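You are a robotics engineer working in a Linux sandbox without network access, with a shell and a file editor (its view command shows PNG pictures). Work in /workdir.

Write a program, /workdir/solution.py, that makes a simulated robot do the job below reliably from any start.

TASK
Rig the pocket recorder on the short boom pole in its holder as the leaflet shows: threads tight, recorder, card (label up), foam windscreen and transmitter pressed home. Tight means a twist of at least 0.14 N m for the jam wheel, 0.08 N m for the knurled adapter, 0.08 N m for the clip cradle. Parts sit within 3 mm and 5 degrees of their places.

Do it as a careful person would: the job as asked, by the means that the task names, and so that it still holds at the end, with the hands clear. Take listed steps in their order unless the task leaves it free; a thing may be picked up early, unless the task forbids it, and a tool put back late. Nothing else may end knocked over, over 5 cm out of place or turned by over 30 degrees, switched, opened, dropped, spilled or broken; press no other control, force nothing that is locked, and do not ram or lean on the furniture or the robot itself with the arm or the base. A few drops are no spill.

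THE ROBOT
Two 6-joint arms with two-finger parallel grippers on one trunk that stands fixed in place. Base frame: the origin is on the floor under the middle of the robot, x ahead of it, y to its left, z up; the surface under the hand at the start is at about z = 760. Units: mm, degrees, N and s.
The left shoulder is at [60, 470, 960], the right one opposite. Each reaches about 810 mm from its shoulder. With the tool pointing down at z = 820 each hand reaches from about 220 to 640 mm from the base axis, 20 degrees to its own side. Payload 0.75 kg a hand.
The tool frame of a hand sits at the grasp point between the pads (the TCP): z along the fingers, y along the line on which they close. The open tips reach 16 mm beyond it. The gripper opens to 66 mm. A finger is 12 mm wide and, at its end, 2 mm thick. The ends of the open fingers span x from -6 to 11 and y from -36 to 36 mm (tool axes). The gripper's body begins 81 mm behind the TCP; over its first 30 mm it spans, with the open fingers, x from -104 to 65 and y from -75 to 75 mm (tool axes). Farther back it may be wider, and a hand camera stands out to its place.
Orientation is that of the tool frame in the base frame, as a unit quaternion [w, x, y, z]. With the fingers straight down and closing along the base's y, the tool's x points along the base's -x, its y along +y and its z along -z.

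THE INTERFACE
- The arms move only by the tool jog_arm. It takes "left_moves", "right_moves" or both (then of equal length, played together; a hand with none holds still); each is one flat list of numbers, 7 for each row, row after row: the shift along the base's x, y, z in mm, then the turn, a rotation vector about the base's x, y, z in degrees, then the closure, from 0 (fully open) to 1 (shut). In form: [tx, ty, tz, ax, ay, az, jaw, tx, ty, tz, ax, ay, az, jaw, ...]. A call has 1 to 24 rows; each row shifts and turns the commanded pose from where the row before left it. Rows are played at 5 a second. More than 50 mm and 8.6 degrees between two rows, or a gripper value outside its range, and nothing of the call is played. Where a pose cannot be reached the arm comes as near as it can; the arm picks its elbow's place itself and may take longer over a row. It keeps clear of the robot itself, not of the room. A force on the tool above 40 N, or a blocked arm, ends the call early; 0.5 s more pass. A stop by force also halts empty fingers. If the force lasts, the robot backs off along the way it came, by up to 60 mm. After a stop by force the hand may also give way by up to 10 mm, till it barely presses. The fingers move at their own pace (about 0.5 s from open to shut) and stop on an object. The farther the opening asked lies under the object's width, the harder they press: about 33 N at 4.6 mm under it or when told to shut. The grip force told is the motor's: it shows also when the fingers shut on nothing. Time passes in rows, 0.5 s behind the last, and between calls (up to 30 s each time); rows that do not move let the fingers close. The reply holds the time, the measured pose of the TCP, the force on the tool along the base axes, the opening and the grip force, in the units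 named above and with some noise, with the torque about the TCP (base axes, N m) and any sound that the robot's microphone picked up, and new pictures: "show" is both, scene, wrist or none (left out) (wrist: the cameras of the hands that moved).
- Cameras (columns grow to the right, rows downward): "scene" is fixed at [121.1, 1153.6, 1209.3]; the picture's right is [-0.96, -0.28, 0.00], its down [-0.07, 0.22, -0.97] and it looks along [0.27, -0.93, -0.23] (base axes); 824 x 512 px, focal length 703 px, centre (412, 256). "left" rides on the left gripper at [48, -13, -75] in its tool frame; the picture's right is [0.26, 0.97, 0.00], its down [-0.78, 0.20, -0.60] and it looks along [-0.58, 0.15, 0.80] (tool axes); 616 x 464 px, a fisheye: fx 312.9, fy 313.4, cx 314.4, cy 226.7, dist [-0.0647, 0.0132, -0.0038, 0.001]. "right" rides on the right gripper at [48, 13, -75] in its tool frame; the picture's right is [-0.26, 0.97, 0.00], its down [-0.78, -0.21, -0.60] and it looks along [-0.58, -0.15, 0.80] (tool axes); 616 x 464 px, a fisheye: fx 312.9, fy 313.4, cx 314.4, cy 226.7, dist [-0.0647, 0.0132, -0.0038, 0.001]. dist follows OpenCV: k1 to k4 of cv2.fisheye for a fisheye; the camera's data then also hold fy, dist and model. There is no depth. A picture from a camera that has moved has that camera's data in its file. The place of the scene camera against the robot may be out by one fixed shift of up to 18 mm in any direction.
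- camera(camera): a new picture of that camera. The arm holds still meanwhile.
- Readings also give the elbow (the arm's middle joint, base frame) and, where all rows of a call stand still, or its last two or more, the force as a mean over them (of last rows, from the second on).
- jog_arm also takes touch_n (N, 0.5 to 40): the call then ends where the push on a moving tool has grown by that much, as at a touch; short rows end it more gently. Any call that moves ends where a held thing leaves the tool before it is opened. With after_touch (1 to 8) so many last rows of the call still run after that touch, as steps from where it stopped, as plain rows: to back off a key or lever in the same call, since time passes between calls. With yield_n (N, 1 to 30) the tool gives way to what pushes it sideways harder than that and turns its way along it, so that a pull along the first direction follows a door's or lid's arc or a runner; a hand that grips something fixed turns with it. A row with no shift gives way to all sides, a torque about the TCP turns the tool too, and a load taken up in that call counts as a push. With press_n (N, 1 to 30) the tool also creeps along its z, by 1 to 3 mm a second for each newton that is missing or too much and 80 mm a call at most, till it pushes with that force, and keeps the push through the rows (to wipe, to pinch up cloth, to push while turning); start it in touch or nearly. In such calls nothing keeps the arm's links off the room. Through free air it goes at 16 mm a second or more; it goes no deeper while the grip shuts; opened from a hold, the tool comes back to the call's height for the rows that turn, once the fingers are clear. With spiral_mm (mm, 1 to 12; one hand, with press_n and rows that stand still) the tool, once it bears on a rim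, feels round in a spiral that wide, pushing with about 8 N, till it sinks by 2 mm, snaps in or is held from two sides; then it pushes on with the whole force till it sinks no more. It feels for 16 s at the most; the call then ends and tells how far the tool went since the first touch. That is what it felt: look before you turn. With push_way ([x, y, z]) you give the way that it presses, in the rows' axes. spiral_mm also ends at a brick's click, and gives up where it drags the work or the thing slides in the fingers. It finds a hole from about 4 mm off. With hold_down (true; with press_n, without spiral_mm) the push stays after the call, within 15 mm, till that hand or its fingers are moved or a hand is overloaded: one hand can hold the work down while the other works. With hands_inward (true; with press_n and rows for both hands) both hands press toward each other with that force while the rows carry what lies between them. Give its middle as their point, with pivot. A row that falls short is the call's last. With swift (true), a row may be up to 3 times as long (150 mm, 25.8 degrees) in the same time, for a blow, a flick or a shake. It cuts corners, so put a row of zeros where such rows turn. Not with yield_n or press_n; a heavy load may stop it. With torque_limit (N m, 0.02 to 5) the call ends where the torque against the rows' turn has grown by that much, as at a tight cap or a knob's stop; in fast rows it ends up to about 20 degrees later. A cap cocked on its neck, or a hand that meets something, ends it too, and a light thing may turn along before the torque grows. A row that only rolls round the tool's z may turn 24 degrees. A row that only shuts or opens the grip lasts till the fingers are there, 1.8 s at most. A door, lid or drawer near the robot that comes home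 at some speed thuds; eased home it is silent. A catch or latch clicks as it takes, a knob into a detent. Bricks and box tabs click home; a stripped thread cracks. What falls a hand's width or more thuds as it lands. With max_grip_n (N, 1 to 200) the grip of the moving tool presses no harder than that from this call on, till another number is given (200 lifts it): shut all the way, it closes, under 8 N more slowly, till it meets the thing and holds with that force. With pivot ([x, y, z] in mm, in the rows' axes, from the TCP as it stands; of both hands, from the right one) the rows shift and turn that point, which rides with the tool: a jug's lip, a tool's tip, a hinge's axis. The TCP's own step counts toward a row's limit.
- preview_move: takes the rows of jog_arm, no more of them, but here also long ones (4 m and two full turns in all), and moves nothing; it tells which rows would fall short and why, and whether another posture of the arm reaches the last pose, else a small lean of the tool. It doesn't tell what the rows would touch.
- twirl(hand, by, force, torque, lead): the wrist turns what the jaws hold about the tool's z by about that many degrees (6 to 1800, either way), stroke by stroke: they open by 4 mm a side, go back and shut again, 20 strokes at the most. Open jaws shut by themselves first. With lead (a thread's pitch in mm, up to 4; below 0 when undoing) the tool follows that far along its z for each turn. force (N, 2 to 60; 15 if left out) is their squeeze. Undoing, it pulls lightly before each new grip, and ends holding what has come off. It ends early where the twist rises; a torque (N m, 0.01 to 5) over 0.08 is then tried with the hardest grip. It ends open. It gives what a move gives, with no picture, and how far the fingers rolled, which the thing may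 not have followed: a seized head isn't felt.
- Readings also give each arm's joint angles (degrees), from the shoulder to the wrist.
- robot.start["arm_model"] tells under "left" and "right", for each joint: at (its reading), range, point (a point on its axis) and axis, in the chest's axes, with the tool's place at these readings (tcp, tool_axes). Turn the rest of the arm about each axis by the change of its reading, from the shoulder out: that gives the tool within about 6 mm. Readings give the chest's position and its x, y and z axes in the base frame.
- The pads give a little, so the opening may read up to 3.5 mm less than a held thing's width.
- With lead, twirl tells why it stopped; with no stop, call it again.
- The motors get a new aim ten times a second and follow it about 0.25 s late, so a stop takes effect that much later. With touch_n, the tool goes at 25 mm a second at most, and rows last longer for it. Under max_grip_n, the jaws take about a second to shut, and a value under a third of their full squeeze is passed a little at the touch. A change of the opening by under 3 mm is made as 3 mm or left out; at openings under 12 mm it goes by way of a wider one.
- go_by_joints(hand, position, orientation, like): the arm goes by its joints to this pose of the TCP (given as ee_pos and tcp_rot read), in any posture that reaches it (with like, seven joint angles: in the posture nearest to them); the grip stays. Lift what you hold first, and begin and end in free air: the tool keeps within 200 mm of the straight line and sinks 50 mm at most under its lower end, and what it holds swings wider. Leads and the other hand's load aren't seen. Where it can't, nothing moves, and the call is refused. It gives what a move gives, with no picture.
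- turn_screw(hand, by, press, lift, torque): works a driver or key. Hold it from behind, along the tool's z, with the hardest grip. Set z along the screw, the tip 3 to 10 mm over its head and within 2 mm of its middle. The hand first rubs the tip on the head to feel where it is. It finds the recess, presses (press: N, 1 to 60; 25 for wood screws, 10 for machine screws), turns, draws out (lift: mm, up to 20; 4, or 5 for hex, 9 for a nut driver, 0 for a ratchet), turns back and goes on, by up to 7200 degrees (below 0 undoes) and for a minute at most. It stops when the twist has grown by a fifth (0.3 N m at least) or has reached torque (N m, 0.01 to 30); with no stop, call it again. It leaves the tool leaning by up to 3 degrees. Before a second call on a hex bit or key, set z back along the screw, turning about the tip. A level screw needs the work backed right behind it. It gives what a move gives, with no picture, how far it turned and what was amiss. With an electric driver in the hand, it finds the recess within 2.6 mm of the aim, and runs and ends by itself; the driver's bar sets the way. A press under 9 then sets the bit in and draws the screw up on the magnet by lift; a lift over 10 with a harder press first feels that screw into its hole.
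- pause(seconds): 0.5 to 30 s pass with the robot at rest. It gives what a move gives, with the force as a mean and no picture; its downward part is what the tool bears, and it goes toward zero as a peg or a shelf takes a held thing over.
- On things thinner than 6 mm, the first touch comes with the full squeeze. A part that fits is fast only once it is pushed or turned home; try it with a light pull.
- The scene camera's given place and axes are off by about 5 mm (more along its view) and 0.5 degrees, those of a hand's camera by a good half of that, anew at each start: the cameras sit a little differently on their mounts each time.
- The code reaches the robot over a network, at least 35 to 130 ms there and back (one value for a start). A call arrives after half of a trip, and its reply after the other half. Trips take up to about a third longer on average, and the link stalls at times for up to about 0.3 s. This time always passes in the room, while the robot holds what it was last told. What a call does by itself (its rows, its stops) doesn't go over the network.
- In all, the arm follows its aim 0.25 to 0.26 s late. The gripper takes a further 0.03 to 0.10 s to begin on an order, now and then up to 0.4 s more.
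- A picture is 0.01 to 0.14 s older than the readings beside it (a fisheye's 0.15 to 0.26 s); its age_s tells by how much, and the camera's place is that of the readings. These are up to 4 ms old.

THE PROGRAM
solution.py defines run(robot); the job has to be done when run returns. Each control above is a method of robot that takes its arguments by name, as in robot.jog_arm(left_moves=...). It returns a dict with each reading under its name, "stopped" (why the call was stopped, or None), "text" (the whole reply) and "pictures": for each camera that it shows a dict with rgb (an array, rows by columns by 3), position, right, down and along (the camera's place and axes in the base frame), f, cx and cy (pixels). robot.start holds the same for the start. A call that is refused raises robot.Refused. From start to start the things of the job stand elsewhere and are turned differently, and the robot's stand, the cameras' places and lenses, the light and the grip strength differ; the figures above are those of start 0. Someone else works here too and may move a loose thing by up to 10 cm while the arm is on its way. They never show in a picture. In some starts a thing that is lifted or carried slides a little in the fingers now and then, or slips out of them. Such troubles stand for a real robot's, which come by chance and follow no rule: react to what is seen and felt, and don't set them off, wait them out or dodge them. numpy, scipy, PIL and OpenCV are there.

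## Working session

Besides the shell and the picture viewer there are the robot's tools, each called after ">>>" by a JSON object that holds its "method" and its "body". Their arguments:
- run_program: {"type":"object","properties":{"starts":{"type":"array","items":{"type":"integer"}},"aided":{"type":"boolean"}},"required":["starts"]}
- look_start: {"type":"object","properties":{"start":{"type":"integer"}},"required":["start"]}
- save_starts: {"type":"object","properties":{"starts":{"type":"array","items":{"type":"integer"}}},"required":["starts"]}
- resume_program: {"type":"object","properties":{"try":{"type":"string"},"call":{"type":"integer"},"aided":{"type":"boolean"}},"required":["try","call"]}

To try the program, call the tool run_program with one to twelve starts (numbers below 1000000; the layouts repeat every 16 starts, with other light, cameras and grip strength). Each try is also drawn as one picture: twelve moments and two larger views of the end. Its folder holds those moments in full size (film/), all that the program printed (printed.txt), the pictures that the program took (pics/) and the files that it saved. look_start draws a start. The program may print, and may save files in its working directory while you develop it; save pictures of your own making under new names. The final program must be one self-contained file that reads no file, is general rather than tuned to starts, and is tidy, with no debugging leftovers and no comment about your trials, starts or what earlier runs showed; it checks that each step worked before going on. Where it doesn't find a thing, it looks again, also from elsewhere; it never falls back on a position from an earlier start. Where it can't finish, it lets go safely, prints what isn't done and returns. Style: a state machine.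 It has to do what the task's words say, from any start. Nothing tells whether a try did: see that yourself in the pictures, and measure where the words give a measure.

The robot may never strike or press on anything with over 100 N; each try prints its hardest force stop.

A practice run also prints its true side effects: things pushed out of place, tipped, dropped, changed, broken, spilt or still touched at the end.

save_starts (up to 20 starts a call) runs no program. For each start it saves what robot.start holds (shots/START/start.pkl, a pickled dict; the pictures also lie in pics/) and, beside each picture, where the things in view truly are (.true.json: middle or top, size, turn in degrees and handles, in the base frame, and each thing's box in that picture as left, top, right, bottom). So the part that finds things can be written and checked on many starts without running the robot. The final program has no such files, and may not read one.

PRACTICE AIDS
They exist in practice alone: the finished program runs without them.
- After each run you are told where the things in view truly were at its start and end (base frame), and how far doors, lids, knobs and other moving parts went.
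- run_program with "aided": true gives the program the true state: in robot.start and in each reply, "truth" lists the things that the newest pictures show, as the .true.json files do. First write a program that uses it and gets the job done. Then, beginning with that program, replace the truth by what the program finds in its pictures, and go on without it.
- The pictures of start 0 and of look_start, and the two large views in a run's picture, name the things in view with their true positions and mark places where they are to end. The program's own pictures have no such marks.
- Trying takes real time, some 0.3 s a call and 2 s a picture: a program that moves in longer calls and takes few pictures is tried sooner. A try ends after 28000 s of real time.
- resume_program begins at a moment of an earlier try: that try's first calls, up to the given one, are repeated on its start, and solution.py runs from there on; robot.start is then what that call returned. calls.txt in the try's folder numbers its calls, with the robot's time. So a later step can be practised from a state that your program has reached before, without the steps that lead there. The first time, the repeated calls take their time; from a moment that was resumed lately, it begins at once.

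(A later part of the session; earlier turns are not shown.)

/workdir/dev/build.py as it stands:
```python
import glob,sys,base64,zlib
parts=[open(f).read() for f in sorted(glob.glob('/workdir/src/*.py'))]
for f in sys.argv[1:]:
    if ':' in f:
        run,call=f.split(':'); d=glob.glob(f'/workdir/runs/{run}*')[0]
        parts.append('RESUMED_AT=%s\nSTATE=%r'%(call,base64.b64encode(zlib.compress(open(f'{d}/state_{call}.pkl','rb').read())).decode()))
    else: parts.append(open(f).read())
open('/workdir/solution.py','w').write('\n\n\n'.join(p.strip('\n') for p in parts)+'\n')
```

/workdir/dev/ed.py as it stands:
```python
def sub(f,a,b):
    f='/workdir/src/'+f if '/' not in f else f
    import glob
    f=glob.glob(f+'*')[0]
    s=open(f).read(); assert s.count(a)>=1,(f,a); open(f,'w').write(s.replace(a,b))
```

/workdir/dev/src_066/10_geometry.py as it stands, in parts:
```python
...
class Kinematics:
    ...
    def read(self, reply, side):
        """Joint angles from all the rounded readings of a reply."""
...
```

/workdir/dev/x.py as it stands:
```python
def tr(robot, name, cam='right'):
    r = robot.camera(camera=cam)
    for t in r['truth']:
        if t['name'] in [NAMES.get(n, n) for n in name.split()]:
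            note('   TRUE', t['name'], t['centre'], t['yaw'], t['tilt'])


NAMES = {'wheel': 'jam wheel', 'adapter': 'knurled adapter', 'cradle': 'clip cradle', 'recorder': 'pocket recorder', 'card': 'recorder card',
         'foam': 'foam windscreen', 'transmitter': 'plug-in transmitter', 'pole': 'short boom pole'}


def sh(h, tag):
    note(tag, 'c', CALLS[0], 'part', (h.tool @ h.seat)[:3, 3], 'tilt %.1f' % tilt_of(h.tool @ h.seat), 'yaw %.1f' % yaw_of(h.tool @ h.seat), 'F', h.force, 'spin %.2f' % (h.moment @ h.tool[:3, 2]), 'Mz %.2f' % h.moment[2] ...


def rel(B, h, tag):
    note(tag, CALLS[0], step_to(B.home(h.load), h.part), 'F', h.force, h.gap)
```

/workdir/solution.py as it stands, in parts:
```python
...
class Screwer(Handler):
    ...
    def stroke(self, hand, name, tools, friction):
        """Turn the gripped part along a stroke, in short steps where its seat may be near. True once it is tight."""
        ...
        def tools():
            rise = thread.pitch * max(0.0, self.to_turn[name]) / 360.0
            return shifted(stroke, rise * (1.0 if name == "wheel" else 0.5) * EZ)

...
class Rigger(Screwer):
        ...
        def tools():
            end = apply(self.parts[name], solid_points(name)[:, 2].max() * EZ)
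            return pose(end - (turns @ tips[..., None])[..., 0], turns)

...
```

>>> {"method": "run_program", "body": {"starts": [177,178,179,180,181,182,183,184,188,189,190,191], "aided": true}}

```text
start 177: the program ran to its end; ended at 1503 s after 1018 calls; force stops 0; side effects: none; picture: runs/069_start177/film.png
truly, at the start (base frame, mm): jam wheel middle [395.0, -178.0, 776.0], turned 3.0 degrees; knurled adapter middle [371.0, 249.0, 780.0], turned 47.0 degrees; clip cradle middle [382.0, 147.0, 791.0], turned 16.0 degrees; pocket recorder middle [455.0, -500.0, 786.0], turned 75.0 degrees; recorder card middle [338.0, -380.0, 789.0], turned -90.0 degrees; foam windscreen middle [488.0, -400.0, 792.0], turned -90.0 degrees; plug-in transmitter middle [325.0, -260.0, 779.0], turned -90.0 degrees; short boom pole middle [488.0, 58.0, 821.0], turned -180.0 degrees; work board middle [413.0, -100.0, 773.0], turned -90.0 degrees; fur windscreen middle [633.0, -142.0, 812.0], turned 12.0 degrees; card flap middle [735.0, -185.0, 836.0], turned to 0.9 degrees (shut 0.0, open 140.0); record key middle [730.0, -197.0, 821.0], slid to -0.0 (shut 0.0, open 1.0); audio recorder middle [722.0, -174.0, 801.0], turned 12.0 degrees; play key middle [729.0, -197.0, 801.0], slid to -0.0 (shut 0.0, open 1.0); stop key middle [728.0, -198.0, 781.0], slid to -0.0 (shut 0.0, open 1.0)
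truly, at the end (base frame, mm): jam wheel middle [490.0, -99.0, 861.0], turned 36.0 degrees; knurled adapter middle [490.0, -99.0, 878.0], turned 171.0 degrees; clip cradle middle [490.0, -97.0, 902.0], turned 180.0 degrees; pocket recorder middle [490.0, -108.0, 918.0], turned 180.0 degrees; recorder card middle [471.0, -131.0, 919.0], turned 90.0 degrees; foam windscreen middle [490.0, -188.0, 918.0], turned 180.0 degrees; plug-in transmitter middle [490.0, -40.0, 922.0], turned 180.0 degrees; rail clamp middle [620.0, -630.0, 798.0], slid to -0.0 (shut -35.0, open 135.0); clapperboard middle [666.0, 608.0, 770.0], turned -81.0 degrees
truly, parts that move: card flap turns from 0 (shut) to 140 (open) degrees: 0.9 at the start, 0.9 to 0.9 on the way, 0.9 at the end; record key slides from 0 (shut) to 1 (open) mm: -0 at the start, -0 to -0 on the way, -0 at the end; play key slides from 0 (shut) to 1 (open) mm: -0 at the start, -0 to -0 on the way, -0 at the end; stop key slides from 0 (shut) to 1 (open) mm: -0 at the start, -0 to -0 on the way, -0 at the end; rail clamp slides from -35 (shut) to 135 (open) mm: -0 at the start, -0 to -0 on the way, -0 at the end; big lock collar turns from 0 (shut) to 120 (open) degrees: 0 at the start, 0 to 0 on the way, 0 at the end; small lock collar turns from 0 (shut) to 120 (open) degrees: 0 at the start, 0 to 0 on the way, 0 at the end; cable tie strap turns from 0 (shut) to 80 (open) degrees: -0 at the start, -0 to -0 on the way, -0 at the end
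The recorder is rigged.

start 178: the program ran to its end; ended at 1972 s after 1308 calls; force stops 0; side effects: none; picture: runs/069_start178/film.png
truly, at the start (base frame, mm): jam wheel middle [328.0, 138.0, 776.0], turned -132.0 degrees; knurled adapter middle [340.0, -85.0, 780.0], turned -173.0 degrees; clip cradle middle [346.0, 280.0, 790.0], turned -90.0 degrees; pocket recorder middle [471.0, -148.0, 786.0], turned 24.0 degrees; recorder card middle [338.0, -280.0, 789.0], turned -90.0 degrees; foam windscreen middle [488.0, -300.0, 792.0], turned -90.0 degrees; plug-in transmitter middle [325.0, -160.0, 779.0], turned -90.0 degrees; work board middle [413.0, 0.0, 773.0], turned -90.0 degrees; short boom pole middle [488.0, 157.0, 821.0], turned 180.0 degrees; fur windscreen middle [633.0, -55.0, 812.0], turned 13.0 degrees; card flap middle [736.0, -96.0, 836.0], turned to 0.9 degrees (shut 0.0, open 140.0); audio recorder middle [723.0, -85.0, 801.0], turned 13.0 degrees; leaflet middle [680.0, 311.0, 893.0], turned -87.0 degrees
truly, at the end (base frame, mm): jam wheel middle [487.0, -1.0, 861.0], turned -54.0 degrees; knurled adapter middle [487.0, -1.0, 878.0], turned -167.0 degrees; clip cradle middle [487.0, 2.0, 902.0], turned 180.0 degrees; pocket recorder middle [487.0, -9.0, 918.0], turned 180.0 degrees; recorder card middle [469.0, -33.0, 919.0], turned 90.0 degrees; foam windscreen middle [487.0, -90.0, 918.0], turned 180.0 degrees; plug-in transmitter middle [487.0, 59.0, 922.0], turned 180.0 degrees; desk stand clutch middle [660.0, -760.0, 886.0], turned to 0.0 degrees (shut 0.0, open 120.0); desk stand column middle [660.0, -760.0, 868.0], slid to -0.0 (shut 0.0, open 65.0)
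truly, parts that move: card flap turns from 0 (shut) to 140 (open) degrees: 0.9 at the start, 0.9 to 0.9 on the way, 0.9 at the end; rail clamp slides from -35 (shut) to 135 (open) mm: -0 at the start, -0 to -0 on the way, -0 at the end; desk stand clutch turns from 0 (shut) to 120 (open) degrees: 0 at the start, 0 to 0 on the way, 0 at the end; desk stand column slides from 0 (shut) to 65 (open) mm: -0 at the start, -0 to -0 on the way, -0 at the end; clapper stick turns from 0 (shut) to 45 (open) degrees: 0 at the start, 0 to 0 on the way, 0 at the end; cable tie strap turns from 0 (shut) to 80 (open) degrees: -0 at the start, -0 to -0 on the way, -0 at the end; small lock collar turns from 0 (shut) to 120 (open) degrees: 0 at the start, 0 to 0 on the way, 0 at the end; lock wheel turns from 0 (shut) to 180 (open) degrees: 0 at the start, 0 to 0 on the way, 0 at the end
set in the recorder: the recorder has slid in the fingers
The recorder is rigged.

start 179: the program ran to its end; ended at 1476 s after 1004 calls; force stops 0; side effects: none; picture: runs/069_start179/film.png
truly, at the start (base frame, mm): jam wheel middle [368.0, -124.0, 776.0], turned 106.0 degrees; knurled adapter middle [397.0, -190.0, 780.0], turned 5.0 degrees; clip cradle middle [360.0, 206.0, 791.0], turned -140.0 degrees; pocket recorder middle [391.0, -541.0, 786.0], turned 76.0 degrees; recorder card middle [338.0, -430.0, 789.0], turned -90.0 degrees; foam windscreen middle [488.0, -450.0, 792.0], turned -90.0 degrees; plug-in transmitter middle [325.0, -310.0, 779.0], turned -90.0 degrees; work board middle [413.0, -150.0, 773.0], turned -90.0 degrees; short boom pole middle [488.0, 7.0, 821.0], turned 180.0 degrees; fur windscreen middle [657.0, -197.0, 812.0], turned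 14.0 degrees; card flap middle [760.0, -236.0, 836.0], turned to 0.9 degrees (shut 0.0, open 140.0); record key middle [756.0, -249.0, 821.0], slid to -0.0 (shut 0.0, open 1.0); audio recorder middle [747.0, -226.0, 801.0], turned 14.0 degrees; play key middle [755.0, -249.0, 801.0], slid to -0.0 (shut 0.0, open 1.0); stop key middle [754.0, -249.0, 781.0], slid to -0.0 (shut 0.0, open 1.0)
truly, at the end (base frame, mm): jam wheel middle [490.0, -150.0, 861.0], turned 154.0 degrees; knurled adapter middle [490.0, -150.0, 878.0], turned -73.0 degrees; clip cradle middle [490.0, -147.0, 902.0], turned -180.0 degrees; pocket recorder middle [490.0, -158.0, 918.0], turned 180.0 degrees; recorder card middle [471.0, -182.0, 919.0], turned 90.0 degrees; foam windscreen middle [489.0, -239.0, 918.0], turned 180.0 degrees; plug-in transmitter middle [490.0, -90.0, 922.0], turned 180.0 degrees; rail clamp middle [620.0, -680.0, 798.0], slid to -0.0 (shut -35.0, open 135.0); red wing screw middle [620.0, -737.0, 796.0], turned to 0.0 degrees (shut 0.0, open 120.0); clapperboard middle [663.0, 554.0, 770.0], turned -79.0 degrees
truly, parts that move: card flap turns from 0 (shut) to 140 (open) degrees: 0.9 at the start, 0.9 to 0.9 on the way, 0.9 at the end; record key slides from 0 (shut) to 1 (open) mm: -0 at the start, -0 to -0 on the way, -0 at the end; play key slides from 0 (shut) to 1 (open) mm: -0 at the start, -0 to -0 on the way, -0 at the end; stop key slides from 0 (shut) to 1 (open) mm: -0 at the start, -0 to -0 on the way, -0 at the end; rail clamp slides from -35 (shut) to 135 (open) mm: -0 at the start, -0 to -0 on the way, -0 at the end; red wing screw turns from 0 (shut) to 120 (open) degrees: 0 at the start, 0 to 0 on the way, 0 at the end; big lock collar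 turns from 0 (shut) to 120 (open) degrees: 0 at the start, 0 to 0 on the way, 0 at the end; small lock collar turns from 0 (shut) to 120 (open) degrees: 0 at the start, 0 to 0 on the way, 0 at the end
tighten the adapter: the adapter is not down on its seat
The recorder is rigged.

start 180: the program ran to its end; ended at 1490 s after 989 calls; force stops 0; side effects: none; picture: runs/069_start180/film.png
truly, at the start (base frame, mm): jam wheel middle [335.0, 183.0, 776.0], turned -141.0 degrees; knurled adapter middle [260.0, 136.0, 780.0], turned 18.0 degrees; clip cradle middle [276.0, 324.0, 791.0], turned -11.0 degrees; pocket recorder middle [414.0, -220.0, 786.0], turned 142.0 degrees; recorder card middle [288.0, -330.0, 789.0], turned -90.0 degrees; foam windscreen middle [438.0, -350.0, 792.0], turned -90.0 degrees; plug-in transmitter middle [275.0, -210.0, 779.0], turned -90.0 degrees; work board middle [363.0, -50.0, 773.0], turned -90.0 degrees; fur windscreen middle [570.0, -73.0, 812.0], turned 12.0 degrees; short boom pole middle [438.0, 108.0, 821.0], turned -180.0 degrees; card flap middle [672.0, -116.0, 836.0], turned to 0.9 degrees (shut 0.0, open 140.0); audio recorder middle [659.0, -105.0, 801.0], turned 12.0 degrees; lock wheel middle [676.0, -54.0, 800.0], turned to 0.0 degrees (shut 0.0, open 180.0); recorder cradle middle [683.0, -100.0, 800.0], turned 12.0 degrees; microphone cable middle [714.0, 1.0, 810.0]
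truly, at the end (base frame, mm): jam wheel middle [440.0, -49.0, 861.0], turned 102.0 degrees; knurled adapter middle [440.0, -49.0, 878.0], turned -178.0 degrees; clip cradle middle [440.0, -47.0, 902.0], turned -180.0 degrees; pocket recorder middle [440.0, -58.0, 918.0], turned -180.0 degrees; foam windscreen middle [440.0, -138.0, 918.0], turned -180.0 degrees; plug-in transmitter middle [440.0, 10.0, 922.0], turned -180.0 degrees; rail clamp middle [570.0, -580.0, 798.0], slid to -0.0 (shut -35.0, open 135.0); desk stand clutch middle [610.0, -810.0, 886.0], turned to 0.0 degrees (shut 0.0, open 120.0); desk stand column middle [610.0, -810.0, 868.0], slid to -0.0 (shut 0.0, open 65.0); clapperboard middle [603.0, 677.0, 770.0], turned -81.0 degrees; leaflet middle [624.0, 291.0, 893.0], turned -88.0 degrees
truly, parts that move: card flap turns from 0 (shut) to 140 (open) degrees: 0.9 at the start, 0.9 to 0.9 on the way, 0.9 at the end; lock wheel turns from 0 (shut) to 180 (open) degrees: 0 at the start, 0 to 0 on the way, 0 at the end; rail clamp slides from -35 (shut) to 135 (open) mm: -0 at the start, -0 to -0 on the way, -0 at the end; desk stand clutch turns from 0 (shut) to 120 (open) degrees: 0 at the start, 0 to 0 on the way, 0 at the end; desk stand column slides from 0 (shut) to 65 (open) mm: -0 at the start, -0 to -0 on the way, -0 at the end; big lock collar turns from 0 (shut) to 120 (open) degrees: 0 at the start, 0 to 0 on the way, 0 at the end; small lock collar turns from 0 (shut) to 120 (open) degrees: 0 at the start, 0 to 0 on the way, 0 at the end; cable tie strap turns from 0 (shut) to 80 (open) degrees: -0 at the start, -0 to -0 on the way, -0 at the end
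The recorder is rigged.

start 181: the program ran to its end; ended at 1795 s after 1207 calls; force stops 0; side effects: none; picture: runs/069_start181/film.png
truly, at the start (base frame, mm): jam wheel middle [310.0, 80.0, 776.0], turned -45.0 degrees; knurled adapter middle [401.0, 350.0, 780.0], turned 24.0 degrees; clip cradle middle [345.0, 280.0, 790.0], turned -90.0 degrees; pocket recorder middle [344.0, -36.0, 786.0], turned -72.0 degrees; recorder card middle [338.0, -280.0, 789.0], turned -90.0 degrees; foam windscreen middle [488.0, -300.0, 792.0], turned -90.0 degrees; plug-in transmitter middle [325.0, -160.0, 779.0], turned -90.0 degrees; short boom pole middle [488.0, 158.0, 821.0], turned -180.0 degrees; work board middle [413.0, 0.0, 773.0], turned -90.0 degrees; fur windscreen middle [615.0, -88.0, 812.0], turned 10.0 degrees; leaflet middle [680.0, 275.0, 893.0], turned -90.0 degrees; level rocker middle [688.0, -122.0, 837.0], turned to -0.0 degrees (shut 0.0, open 8.0); audio recorder middle [703.0, -122.0, 801.0], turned 10.0 degrees; card flap middle [715.0, -133.0, 836.0], turned to 0.9 degrees (shut 0.0, open 140.0); lock wheel middle [721.0, -71.0, 800.0], turned to 0.0 degrees (shut 0.0, open 180.0); recorder cradle middle [727.0, -117.0, 800.0], turned 10.0 degrees
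truly, at the end (base frame, mm): jam wheel middle [489.0, 0.0, 861.0], turned -60.0 degrees; clip cradle middle [489.0, 3.0, 902.0], turned 180.0 degrees; pocket recorder middle [489.0, -8.0, 918.0], turned 180.0 degrees; recorder card middle [470.0, -32.0, 919.0], turned 90.0 degrees; foam windscreen middle [489.0, -89.0, 918.0], turned 180.0 degrees; plug-in transmitter middle [489.0, 60.0, 922.0], turned 180.0 degrees; rail clamp middle [620.0, -530.0, 798.0], slid to -0.0 (shut -35.0, open 135.0); red wing screw middle [620.0, -587.0, 796.0], turned to 0.0 degrees (shut 0.0, open 120.0)
truly, parts that move: level rocker turns from 0 (shut) to 8 (open) degrees: -0 at the start, -0 to -0 on the way, -0 at the end; card flap turns from 0 (shut) to 140 (open) degrees: 0.9 at the start, 0.9 to 0.9 on the way, 0.9 at the end; lock wheel turns from 0 (shut) to 180 (open) degrees: 0 at the start, 0 to 0 on the way, 0 at the end; rail clamp slides from -35 (shut) to 135 (open) mm: -0 at the start, -0 to -0 on the way, -0 at the end; red wing screw turns from 0 (shut) to 120 (open) degrees: 0 at the start, 0 to 0 on the way, 0 at the end; big lock collar turns from 0 (shut) to 120 (open) degrees: 0 at the start, 0 to 0 on the way, 0 at the end; small lock collar turns from 0 (shut) to 120 (open) degrees: 0 at the start, 0 to 0 on the way, 0 at the end; cable tie strap turns from 0 (shut) to 80 (open) degrees: -0 at the start, -0 to -0 on the way, -0 at the end
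The recorder is rigged.

start 182: the program ran to its end; ended at 1503 s after 1001 calls; force stops 0; side effects: none; picture: runs/069_start182/film.png
truly, at the start (base frame, mm): jam wheel middle [323.0, -220.0, 776.0], turned -96.0 degrees; knurled adapter middle [352.0, 64.0, 780.0], turned 8.0 degrees; clip cradle middle [359.0, 142.0, 790.0], turned -86.0 degrees; pocket recorder middle [469.0, -306.0, 786.0], turned 23.0 degrees; recorder card middle [338.0, -430.0, 789.0], turned -90.0 degrees; foam windscreen middle [488.0, -450.0, 792.0], turned -90.0 degrees; plug-in transmitter middle [325.0, -310.0, 779.0], turned -90.0 degrees; work board middle [413.0, -150.0, 773.0], turned -90.0 degrees; short boom pole middle [488.0, 7.0, 821.0], turned 180.0 degrees; rail clamp middle [620.0, -680.0, 798.0], slid to -0.0 (shut -35.0, open 135.0); fur windscreen middle [625.0, -177.0, 812.0], turned 11.0 degrees; audio recorder middle [713.0, -210.0, 801.0], turned 11.0 degrees
truly, at the end (base frame, mm): jam wheel middle [489.0, -150.0, 861.0], turned -2.0 degrees; knurled adapter middle [489.0, -150.0, 878.0], turned -176.0 degrees; clip cradle middle [489.0, -147.0, 902.0], turned -180.0 degrees; pocket recorder middle [489.0, -158.0, 918.0], turned -180.0 degrees; recorder card middle [470.0, -182.0, 919.0], turned 90.0 degrees; foam windscreen middle [489.0, -238.0, 918.0], turned -180.0 degrees; plug-in transmitter middle [489.0, -90.0, 922.0], turned -180.0 degrees; rail clamp middle [620.0, -680.0, 798.0], slid to -0.0 (shut -35.0, open 135.0)
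truly, parts that move: rail clamp slides from -35 (shut) to 135 (open) mm: -0 at the start, -0 to -0 on the way, -0 at the end; clapper stick turns from 0 (shut) to 45 (open) degrees: 0 at the start, 0 to 0 on the way, 0 at the end; big lock collar turns from 0 (shut) to 120 (open) degrees: 0 at the start, 0 to 0 on the way, 0 at the end; cable tie strap turns from 0 (shut) to 80 (open) degrees: -0 at the start, -0 to -0 on the way, -0 at the end; small lock collar turns from 0 (shut) to 120 (open) degrees: 0 at the start, 0 to 0 on the way, 0 at the end; lock wheel turns from 0 (shut) to 180 (open) degrees: 0 at the start, 0 to 0 on the way, 0 at the end; level rocker turns from 0 (shut) to 8 (open) degrees: -0 at the start, -0 to -0 on the way, -0 at the end; red wing screw turns from 0 (shut) to 120 (open) degrees: 0 at the start, 0 to 0 on the way, 0 at the end
The recorder is rigged.

start 183: the program ran to its end; ended at 1661 s after 1112 calls; force stops 0; side effects: none; picture: runs/069_start183/film.png
truly, at the start (base frame, mm): jam wheel middle [325.0, 307.0, 776.0], turned -74.0 degrees; knurled adapter middle [328.0, 252.0, 780.0], turned -83.0 degrees; clip cradle middle [361.0, 25.0, 791.0], turned 137.0 degrees; pocket recorder middle [416.0, -212.0, 786.0], turned -152.0 degrees; recorder card middle [338.0, -330.0, 789.0], turned -90.0 degrees; foam windscreen middle [488.0, -350.0, 792.0], turned -90.0 degrees; plug-in transmitter middle [325.0, -210.0, 779.0], turned -90.0 degrees; work board middle [413.0, -50.0, 773.0], turned -90.0 degrees; fur windscreen middle [617.0, -95.0, 812.0], turned 10.0 degrees; short boom pole middle [488.0, 108.0, 821.0], turned -180.0 degrees; level rocker middle [690.0, -129.0, 837.0], turned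 to -0.0 degrees (shut 0.0, open 8.0); card flap middle [718.0, -140.0, 836.0], turned to 0.9 degrees (shut 0.0, open 140.0); audio recorder middle [705.0, -129.0, 801.0], turned 10.0 degrees; lock wheel middle [723.0, -78.0, 800.0], turned to 0.0 degrees (shut 0.0, open 180.0)
truly, at the end (base frame, mm): jam wheel middle [490.0, -49.0, 861.0], turned -162.0 degrees; knurled adapter middle [490.0, -49.0, 878.0], turned 91.0 degrees; clip cradle middle [490.0, -47.0, 902.0], turned -179.0 degrees; pocket recorder middle [490.0, -58.0, 918.0], turned -180.0 degrees; recorder card middle [472.0, -81.0, 919.0], turned 90.0 degrees; foam windscreen middle [490.0, -138.0, 918.0], turned -180.0 degrees; plug-in transmitter middle [490.0, 10.0, 922.0], turned 180.0 degrees; rail clamp middle [620.0, -580.0, 798.0], slid to -0.0 (shut -35.0, open 135.0); red wing screw middle [620.0, -637.0, 796.0], turned to 0.0 degrees (shut 0.0, open 120.0); desk stand clutch middle [660.0, -810.0, 886.0], turned to 0.0 degrees (shut 0.0, open 120.0); desk stand column middle [660.0, -810.0, 868.0], slid to -0.0 (shut 0.0, open 65.0)
truly, parts that move: level rocker turns from 0 (shut) to 8 (open) degrees: -0 at the start, -0 to -0 on the way, -0 at the end; card flap turns from 0 (shut) to 140 (open) degrees: 0.9 at the start, 0.9 to 0.9 on the way, 0.9 at the end; lock wheel turns from 0 (shut) to 180 (open) degrees: 0 at the start, 0 to 0 on the way, 0 at the end; rail clamp slides from -35 (shut) to 135 (open) mm: -0 at the start, -0 to -0 on the way, -0 at the end; red wing screw turns from 0 (shut) to 120 (open) degrees: 0 at the start, 0 to 0 on the way, 0 at the end; clapper stick turns from 0 (shut) to 45 (open) degrees: 0 at the start, 0 to 0 on the way, 0 at the end; desk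 stand clutch turns from 0 (shut) to 120 (open) degrees: 0 at the start, 0 to 0 on the way, 0 at the end; cable tie strap turns from 0 (shut) to 80 (open) degrees: -0 at the start, -0 to -0 on the way, -0 at the end
The recorder is rigged.

start 184: the program ran to its end; ended at 1559 s after 1028 calls; force stops 0; side effects: none; picture: runs/069_start184/film.png
truly, at the start (base frame, mm): jam wheel middle [312.0, 169.0, 776.0], turned -129.0 degrees; knurled adapter middle [401.0, 97.0, 780.0], turned -113.0 degrees; clip cradle middle [356.0, 303.0, 791.0], turned -153.0 degrees; pocket recorder middle [449.0, -101.0, 786.0], turned -105.0 degrees; recorder card middle [338.0, -180.0, 789.0], turned -90.0 degrees; foam windscreen middle [488.0, -200.0, 792.0], turned -90.0 degrees; plug-in transmitter middle [325.0, -60.0, 779.0], turned -90.0 degrees; work board middle [413.0, 100.0, 773.0], turned -90.0 degrees; fur windscreen middle [652.0, 57.0, 812.0], turned 14.0 degrees; short boom pole middle [488.0, 257.0, 821.0], turned 180.0 degrees; audio recorder middle [743.0, 30.0, 801.0], turned 14.0 degrees; card flap middle [756.0, 20.0, 836.0], turned to 0.9 degrees (shut 0.0, open 140.0); record key middle [752.0, 7.0, 821.0], slid to -0.0 (shut 0.0, open 1.0); play key middle [751.0, 7.0, 801.0], slid to -0.0 (shut 0.0, open 1.0)
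truly, at the end (base frame, mm): jam wheel middle [489.0, 99.0, 861.0], turned 111.0 degrees; knurled adapter middle [489.0, 99.0, 878.0], turned -98.0 degrees; clip cradle middle [489.0, 102.0, 902.0], turned 180.0 degrees; pocket recorder middle [489.0, 91.0, 918.0], turned 180.0 degrees; recorder card middle [470.0, 67.0, 919.0], turned 89.0 degrees; foam windscreen middle [489.0, 10.0, 918.0], turned 180.0 degrees; plug-in transmitter middle [489.0, 159.0, 922.0], turned 180.0 degrees; desk stand clutch middle [660.0, -660.0, 886.0], turned to 0.0 degrees (shut 0.0, open 120.0); red wing screw middle [620.0, -487.0, 796.0], turned to 0.0 degrees (shut 0.0, open 120.0); desk stand column middle [660.0, -660.0, 868.0], slid to -0.0 (shut 0.0, open 65.0); rail clamp middle [620.0, -430.0, 798.0], slid to -0.0 (shut -35.0, open 135.0); short boom pole middle [489.0, 257.0, 821.0], turned 180.0 degrees; leaflet middle [690.0, 424.0, 893.0], turned -86.0 degrees; desk stand middle [660.0, -660.0, 816.0], turned -90.0 degrees
truly, parts that move: card flap turns from 0 (shut) to 140 (open) degrees: 0.9 at the start, 0.9 to 0.9 on the way, 0.9 at the end; record key slides from 0 (shut) to 1 (open) mm: -0 at the start, -0 to -0 on the way, -0 at the end; play key slides from 0 (shut) to 1 (open) mm: -0 at the start, -0 to -0 on the way, -0 at the end; red wing screw turns from 0 (shut) to 120 (open) degrees: 0 at the start, 0 to 0 on the way, 0 at the end; rail clamp slides from -35 (shut) to 135 (open) mm: -0 at the start, -0 to -0 on the way, -0 at the end; big lock collar turns from 0 (shut) to 120 (open) degrees: 0 at the start, 0 to 0 on the way, 0 at the end; small lock collar turns from 0 (shut) to 120 (open) degrees: 0 at the start, 0 to 0 on the way, 0 at the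 end; cable tie strap turns from 0 (shut) to 80 (open) degrees: -0 at the start, -0 to -0 on the way, -0 at the end
The recorder is rigged.

start 188: the program ran to its end; ended at 1493 s after 1013 calls; force stops 0; side effects: none; picture: runs/069_start188/film.png
truly, at the start (base frame, mm): jam wheel middle [363.0, -15.0, 776.0], turned 65.0 degrees; knurled adapter middle [400.0, -200.0, 780.0], turned -104.0 degrees; clip cradle middle [359.0, 91.0, 791.0], turned 55.0 degrees; pocket recorder middle [332.0, -249.0, 786.0], turned -8.0 degrees; recorder card middle [338.0, -480.0, 789.0], turned -90.0 degrees; foam windscreen middle [488.0, -500.0, 792.0], turned -90.0 degrees; plug-in transmitter middle [325.0, -360.0, 779.0], turned -90.0 degrees; short boom pole middle [488.0, -43.0, 821.0], turned 180.0 degrees; work board middle [413.0, -200.0, 773.0], turned -90.0 degrees; fur windscreen middle [625.0, -252.0, 812.0], turned 11.0 degrees; leaflet middle [681.0, 112.0, 893.0], turned -89.0 degrees
truly, at the end (base frame, mm): jam wheel middle [489.0, -200.0, 861.0], turned 172.0 degrees; knurled adapter middle [489.0, -200.0, 878.0], turned 149.0 degrees; clip cradle middle [489.0, -198.0, 902.0], turned 179.0 degrees; pocket recorder middle [489.0, -209.0, 918.0], turned 179.0 degrees; recorder card middle [469.0, -232.0, 919.0], turned 89.0 degrees; foam windscreen middle [487.0, -289.0, 918.0], turned 179.0 degrees; plug-in transmitter middle [490.0, -140.0, 922.0], turned 179.0 degrees; rail clamp middle [620.0, -730.0, 798.0], slid to -0.0 (shut -35.0, open 135.0)
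truly, parts that move: rail clamp slides from -35 (shut) to 135 (open) mm: -0 at the start, -0 to -0 on the way, -0 at the end; cable tie strap turns from 0 (shut) to 80 (open) degrees: -0 at the start, -0 to -0 on the way, -0 at the end; lock wheel turns from 0 (shut) to 180 (open) degrees: 0 at the start, 0 to 0 on the way, 0 at the end; red wing screw turns from 0 (shut) to 120 (open) degrees: 0 at the start, 0 to 0 on the way, 0 at the end; small lock collar turns from 0 (shut) to 120 (open) degrees: 0 at the start, 0 to 0 on the way, 0 at the end; menu key slides from 0 (shut) to 1 (open) mm: -0 at the start, -0 to -0 on the way, -0 at the end; level rocker turns from 0 (shut) to 8 (open) degrees: -0 at the start, -0 to -0 on the way, -0 at the end; record key slides from 0 (shut) to 1 (open) mm: -0 at the start, -0 to -0 on the way, -0 at the end
The recorder is rigged.

start 189: the program ran to its end; ended at 1497 s after 959 calls; force stops 0; side effects: none; picture: runs/069_start189/film.png
truly, at the start (base frame, mm): jam wheel middle [305.0, 82.0, 776.0], turned 114.0 degrees; knurled adapter middle [329.0, -155.0, 780.0], turned 38.0 degrees; clip cradle middle [299.0, 224.0, 791.0], turned 101.0 degrees; pocket recorder middle [384.0, -534.0, 786.0], turned -73.0 degrees; recorder card middle [288.0, -430.0, 789.0], turned -90.0 degrees; foam windscreen middle [438.0, -450.0, 792.0], turned -90.0 degrees; plug-in transmitter middle [275.0, -310.0, 779.0], turned -90.0 degrees; short boom pole middle [438.0, 7.0, 821.0], turned 180.0 degrees; work board middle [363.0, -150.0, 773.0], turned -90.0 degrees; leaflet middle [641.0, 124.0, 893.0], turned -88.0 degrees; fur windscreen middle [592.0, -241.0, 812.0], turned 12.0 degrees; card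 flap middle [694.0, -282.0, 836.0], turned to 0.9 degrees (shut 0.0, open 140.0); audio recorder middle [681.0, -271.0, 801.0], turned 12.0 degrees; record key middle [689.0, -294.0, 821.0], slid to -0.0 (shut 0.0, open 1.0); play key middle [688.0, -295.0, 801.0], slid to -0.0 (shut 0.0, open 1.0); lock wheel middle [697.0, -220.0, 800.0], turned to 0.0 degrees (shut 0.0, open 180.0)
truly, at the end (base frame, mm): jam wheel middle [439.0, -151.0, 861.0], turned 37.0 degrees; knurled adapter middle [439.0, -151.0, 878.0], turned 172.0 degrees; clip cradle middle [438.0, -148.0, 902.0], turned -180.0 degrees; pocket recorder middle [439.0, -159.0, 918.0], turned -180.0 degrees; recorder card middle [420.0, -183.0, 919.0], turned 91.0 degrees; foam windscreen middle [439.0, -239.0, 918.0], turned -180.0 degrees; plug-in transmitter middle [438.0, -91.0, 922.0], turned -179.0 degrees; rail clamp middle [570.0, -680.0, 798.0], slid to -0.0 (shut -35.0, open 135.0); red wing screw middle [570.0, -737.0, 796.0], turned to 0.0 degrees (shut 0.0, open 120.0); clapperboard middle [615.0, 510.0, 770.0], turned -81.0 degrees
truly, parts that move: card flap turns from 0 (shut) to 140 (open) degrees: 0.9 at the start, 0.9 to 0.9 on the way, 0.9 at the end; record key slides from 0 (shut) to 1 (open) mm: -0 at the start, -0 to -0 on the way, -0 at the end; play key slides from 0 (shut) to 1 (open) mm: -0 at the start, -0 to -0 on the way, -0 at the end; lock wheel turns from 0 (shut) to 180 (open) degrees: 0 at the start, 0 to 0 on the way, 0 at the end; rail clamp slides from -35 (shut) to 135 (open) mm: -0 at the start, -0 to -0 on the way, -0 at the end; red wing screw turns from 0 (shut) to 120 (open) degrees: 0 at the start, 0 to 0 on the way, 0 at the end; clapper stick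 turns from 0 (shut) to 45 (open) degrees: 0 at the start, 0 to 0 on the way, 0 at the end; big lock collar turns from 0 (shut) to 120 (open) degrees: 0 at the start, 0 to 0 on the way, 0 at the end
The recorder is rigged.

start 190: the program ran to its end; ended at 1591 s after 1013 calls; force stops 0; side effects: none; picture: runs/069_start190/film.png
truly, at the start (base frame, mm): jam wheel middle [326.0, 4.0, 776.0], turned -43.0 degrees; knurled adapter middle [478.0, -138.0, 780.0], turned 137.0 degrees; clip cradle middle [352.0, 209.0, 791.0], turned 108.0 degrees; pocket recorder middle [358.0, -99.0, 786.0], turned -139.0 degrees; recorder card middle [338.0, -330.0, 789.0], turned -90.0 degrees; foam windscreen middle [488.0, -350.0, 792.0], turned -90.0 degrees; plug-in transmitter middle [325.0, -210.0, 779.0], turned -90.0 degrees; short boom pole middle [488.0, 107.0, 821.0], turned 180.0 degrees; work board middle [413.0, -50.0, 773.0], turned -90.0 degrees; fur windscreen middle [644.0, -126.0, 812.0], turned 13.0 degrees; leaflet middle [691.0, 239.0, 893.0], turned -87.0 degrees; level rocker middle [719.0, -157.0, 837.0], turned to -0.0 degrees (shut 0.0, open 8.0)
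truly, at the end (base frame, mm): jam wheel middle [490.0, -49.0, 861.0], turned 34.0 degrees; knurled adapter middle [490.0, -49.0, 878.0], turned 62.0 degrees; clip cradle middle [490.0, -47.0, 902.0], turned -179.0 degrees; pocket recorder middle [490.0, -58.0, 918.0], turned -180.0 degrees; recorder card middle [472.0, -82.0, 919.0], turned 91.0 degrees; foam windscreen middle [491.0, -138.0, 918.0], turned -180.0 degrees; plug-in transmitter middle [490.0, 10.0, 922.0], turned -180.0 degrees; rail clamp middle [620.0, -580.0, 798.0], slid to -0.0 (shut -35.0, open 135.0); desk stand clutch middle [660.0, -810.0, 886.0], turned to 0.0 degrees (shut 0.0, open 120.0); desk stand column middle [660.0, -810.0, 868.0], slid to -0.0 (shut 0.0, open 65.0); clapperboard middle [662.0, 625.0, 770.0], turned -80.0 degrees
truly, parts that move: level rocker turns from 0 (shut) to 8 (open) degrees: -0 at the start, -0 to -0 on the way, -0 at the end; rail clamp slides from -35 (shut) to 135 (open) mm: -0 at the start, -0 to -0 on the way, -0 at the end; red wing screw turns from 0 (shut) to 120 (open) degrees: 0 at the start, 0 to 0 on the way, 0 at the end; desk stand clutch turns from 0 (shut) to 120 (open) degrees: 0 at the start, 0 to 0 on the way, 0 at the end; big lock collar turns from 0 (shut) to 120 (open) degrees: 0 at the start, 0 to 0 on the way, 0 at the end; small lock collar turns from 0 (shut) to 120 (open) degrees: 0 at the start, 0 to 0 on the way, 0 at the end; cable tie strap turns from 0 (shut) to 80 (open) degrees: -0 at the start, -0 to -0 on the way, -0 at the end; lock wheel turns from 0 (shut) to 180 (open) degrees: 0 at the start, 0 to 0 on the way, 0 at the end
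The recorder is rigged.

start 191: the program ran to its end; ended at 1444 s after 946 calls; force stops 0; side effects: none; picture: runs/069_start191/film.png
truly, at the start (base frame, mm): jam wheel middle [330.0, -239.0, 776.0], turned -105.0 degrees; knurled adapter middle [251.0, -115.0, 780.0], turned 70.0 degrees; clip cradle middle [292.0, 65.0, 790.0], turned -109.0 degrees; pocket recorder middle [406.0, -345.0, 786.0], turned -38.0 degrees; recorder card middle [288.0, -480.0, 789.0], turned -90.0 degrees; foam windscreen middle [438.0, -500.0, 792.0], turned -90.0 degrees; plug-in transmitter middle [275.0, -360.0, 779.0], turned -90.0 degrees; short boom pole middle [438.0, -42.0, 821.0], turned -180.0 degrees; work board middle [363.0, -200.0, 773.0], turned -90.0 degrees; fur windscreen middle [564.0, -240.0, 812.0], turned 11.0 degrees; level rocker middle [639.0, -273.0, 837.0], turned to -0.0 degrees (shut 0.0, open 8.0); leaflet middle [622.0, 124.0, 893.0], turned -89.0 degrees; record key middle [661.0, -295.0, 821.0], slid to -0.0 (shut 0.0, open 1.0); card flap middle [666.0, -283.0, 836.0], turned to 0.9 degrees (shut 0.0, open 140.0); play key middle [660.0, -296.0, 801.0], slid to -0.0 (shut 0.0, open 1.0); audio recorder middle [653.0, -272.0, 801.0], turned 11.0 degrees
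truly, at the end (base frame, mm): jam wheel middle [440.0, -199.0, 861.0], turned 180.0 degrees; knurled adapter middle [440.0, -199.0, 878.0], turned 124.0 degrees; clip cradle middle [440.0, -197.0, 902.0], turned 180.0 degrees; pocket recorder middle [440.0, -208.0, 918.0], turned 179.0 degrees; recorder card middle [421.0, -231.0, 919.0], turned 90.0 degrees; foam windscreen middle [439.0, -288.0, 918.0], turned 179.0 degrees; plug-in transmitter middle [440.0, -140.0, 922.0], turned 179.0 degrees; rail clamp middle [570.0, -730.0, 798.0], slid to -0.0 (shut -35.0, open 135.0); clapperboard middle [604.0, 510.0, 770.0], turned -82.0 degrees
truly, parts that move: level rocker turns from 0 (shut) to 8 (open) degrees: -0 at the start, -0 to -0 on the way, -0 at the end; record key slides from 0 (shut) to 1 (open) mm: -0 at the start, -0 to -0 on the way, -0 at the end; card flap turns from 0 (shut) to 140 (open) degrees: 0.9 at the start, 0.9 to 0.9 on the way, 0.9 at the end; play key slides from 0 (shut) to 1 (open) mm: -0 at the start, -0 to -0 on the way, -0 at the end; rail clamp slides from -35 (shut) to 135 (open) mm: -0 at the start, -0 to -0 on the way, -0 at the end; big lock collar turns from 0 (shut) to 120 (open) degrees: 0 at the start, 0 to 0 on the way, 0 at the end; small lock collar turns from 0 (shut) to 120 (open) degrees: 0 at the start, 0 to 0 on the way, 0 at the end; cable tie strap turns from 0 (shut) to 80 (open) degrees: -0 at the start, -0 to -0 on the way, -0 at the end
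The recorder is rigged.
```

```bash
cd /workdir/dev; cp -r ../src src_069; grep -E "^(height|stroke|friction|sweep|TROUBLE|CHECK|   TRUE|pulled|turned)" ../runs/069_start179/notes.txt | sed -n '/start the adapter/,/start the cradle/p' | cut -c1-170; grep -h "TRUE recorder card" ../runs/069_start180/notes.txt | tail -2;  grep -h "TRUE knurled" ../runs/069_start181/notes.txt | tail -2
```

```text
CHECKPOINT 233 start the adapter
turned c 274 part [75.2  0.2 99.4] tilt 0.3 yaw 150.1 F [ 1.9 -0.2  4.2] spin -0.08 Mz 0.09 gap 16.8
pulled c 277 part [75.3  0.1 99.7] tilt 0.3 yaw 150.2 F [  7.8   5.3 -10.2] spin -0.04 Mz 0.03 gap 16.8
   TRUE knurled adapter [488.0, -150.0, 882.0] -132.0 0
CHECKPOINT 283 tighten the adapter
height adapter [75.4  0.4 99.5] 151.5 0.47
sweep adapter right 20 lean 0
friction [0.08 0.08 0.07 0.09 0.08 0.09]
stroke 312 870 [-1  1  0  1] 16.4 None
stroke 324 720 [ 3  1 -3 -3] 16.8 None
stroke 335 570 [ 1 -1  1  0] 17.2 None
stroke 344 420 [-1 -1  3  1] 16.4 None
stroke 362 315 [ 5 15 19 19] 16.0 None
height adapter [75.7  0.  96.7] -0.1 0.43
TROUBLE 371 tighten the adapter the adapter is not down on its seat 
   TRUE knurled adapter [488.0, -150.0, 879.0] -105.0 0
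CHECKPOINT 376 tighten the adapter
height adapter [75.8  0.2 96.5] 0.9 0.38
sweep adapter right 20 lean 0
friction [0.06 0.09 0.1  0.1  0.04 0.09]
stroke 400 165 [ 0  1 -1 -2] 16.8 None
stroke 420 15 [-1 -3 -1 -5 -2  0  2  1 -2 -1  2 -4 -3  0 -2] 17.2 None
stroke 434 -30 [ 3  5  9 12 25 17] 17.2 None
height adapter [76.   0.5 95.2] 0.3 0.41
   TRUE knurled adapter [488.0, -150.0, 878.0] -73.0 0
CHECKPOINT 444 start the cradle
   TRUE recorder card [404.0, -82.0, 919.0] 91.0 90
   TRUE recorder card [422.0, -82.0, 919.0] 91.0 90
   TRUE knurled adapter [487.0, 0.0, 878.0] 60.0 0
   TRUE knurled adapter [488.0, 0.0, 878.0] 60.0 0
```

```bash
cd /workdir/runs; python - <<'EOF'
import glob,re,collections,numpy as np
R=collections.defaultdict(list)
for d in sorted(glob.glob('/workdir/runs/0[56]*_start*')):
    try: L=open(d+'/notes.txt').read().split('\n')
    except: continue
    last=None;name=None
    for l in L:
        if l.startswith('sweep'): name=l.split()[1]
        if l.startswith('stroke'): last=l
        if l.startswith('height') and last:
            z=float(re.findall(r'-?\d+\.?\d*',l)[2])
            R[name].append((int(last.split()[2]),z,d.split('/')[-1],last[last.index('['):last.index(']')+1][-40:])); last=None
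for n,r in R.items():
    r.sort(); a=np.array([x[0] for x in r]); print(n,len(r),np.percentile(a,[0,5,25,50,75,95,100]), 'z',np.percentile([x[1] for x in r],[0,5,50,95,100]))
    for x in r[-6:]: print('   ',x)
EOF
```

```text
wheel 158 [-45. -23. -15.  -8.   0.   8.  15.] z [85.4 85.5 85.9 86.1 86.3]
    (8, 86.0, '066_start165', '[15 15 27]')
    (8, 86.1, '064_start149', '[15 24 39]')
    (15, 85.4, '052_start52', '[13 26]')
    (15, 85.9, '053_start50', '[22 38]')
    (15, 85.9, '058_start114', '[19 34]')
    (15, 85.9, '068_start225', '[21 27]')
adapter 169 [-683. -173.  -60.  -30.  -23.   -8.  315.] z [94.3  94.6  95.2  95.76 96.7 ]
    (-8, 95.8, '069_start190', '[ 1  9 12 14 18]')
    (0, 95.0, '066_start170', '  8  3  2  1 -1  1  2  2  8 12 14 24 27]')
    (0, 95.2, '053_start50', '[ 7 20 13 20]')
    (0, 95.3, '053_start67', '  3  4 -1  2  3  1  1  2  8 10 16 13 24]')
    (7, 95.4, '053_start65', ' -1 -1  2 -1 -1 -1  1  1  7  9 14 13 15]')
    (315, 96.7, '069_start179', '[ 5 15 19 19]')
```

```bash
cd /workdir/dev; cat > e.py <<'EOF'
from ed import sub
sub('80','''        tight = False
        while not tight:
''','''        tight_strokes = 0
        while tight_strokes < (2 if self.to_turn[name] > 45.0 else 1):
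''')
sub('80','''            tight = self.stroke(hand, name, tools(), np.median(friction))
''','''            tight_strokes = tight_strokes + 1 if self.stroke(hand, name, tools(), np.median(friction)) else 0
''')
sub('80','''"""Turn wheel or adapter stroke by stroke, till it stands a twist well over the one asked."""''','''"""Turn wheel or adapter stroke by stroke, till it stands a twist well over the one asked. If it does so
        before it has made its turns, it has to stand that with a new grip too."""''')
EOF
python e.py; python build.py rec.py x.py
```

```text
(no output)
```

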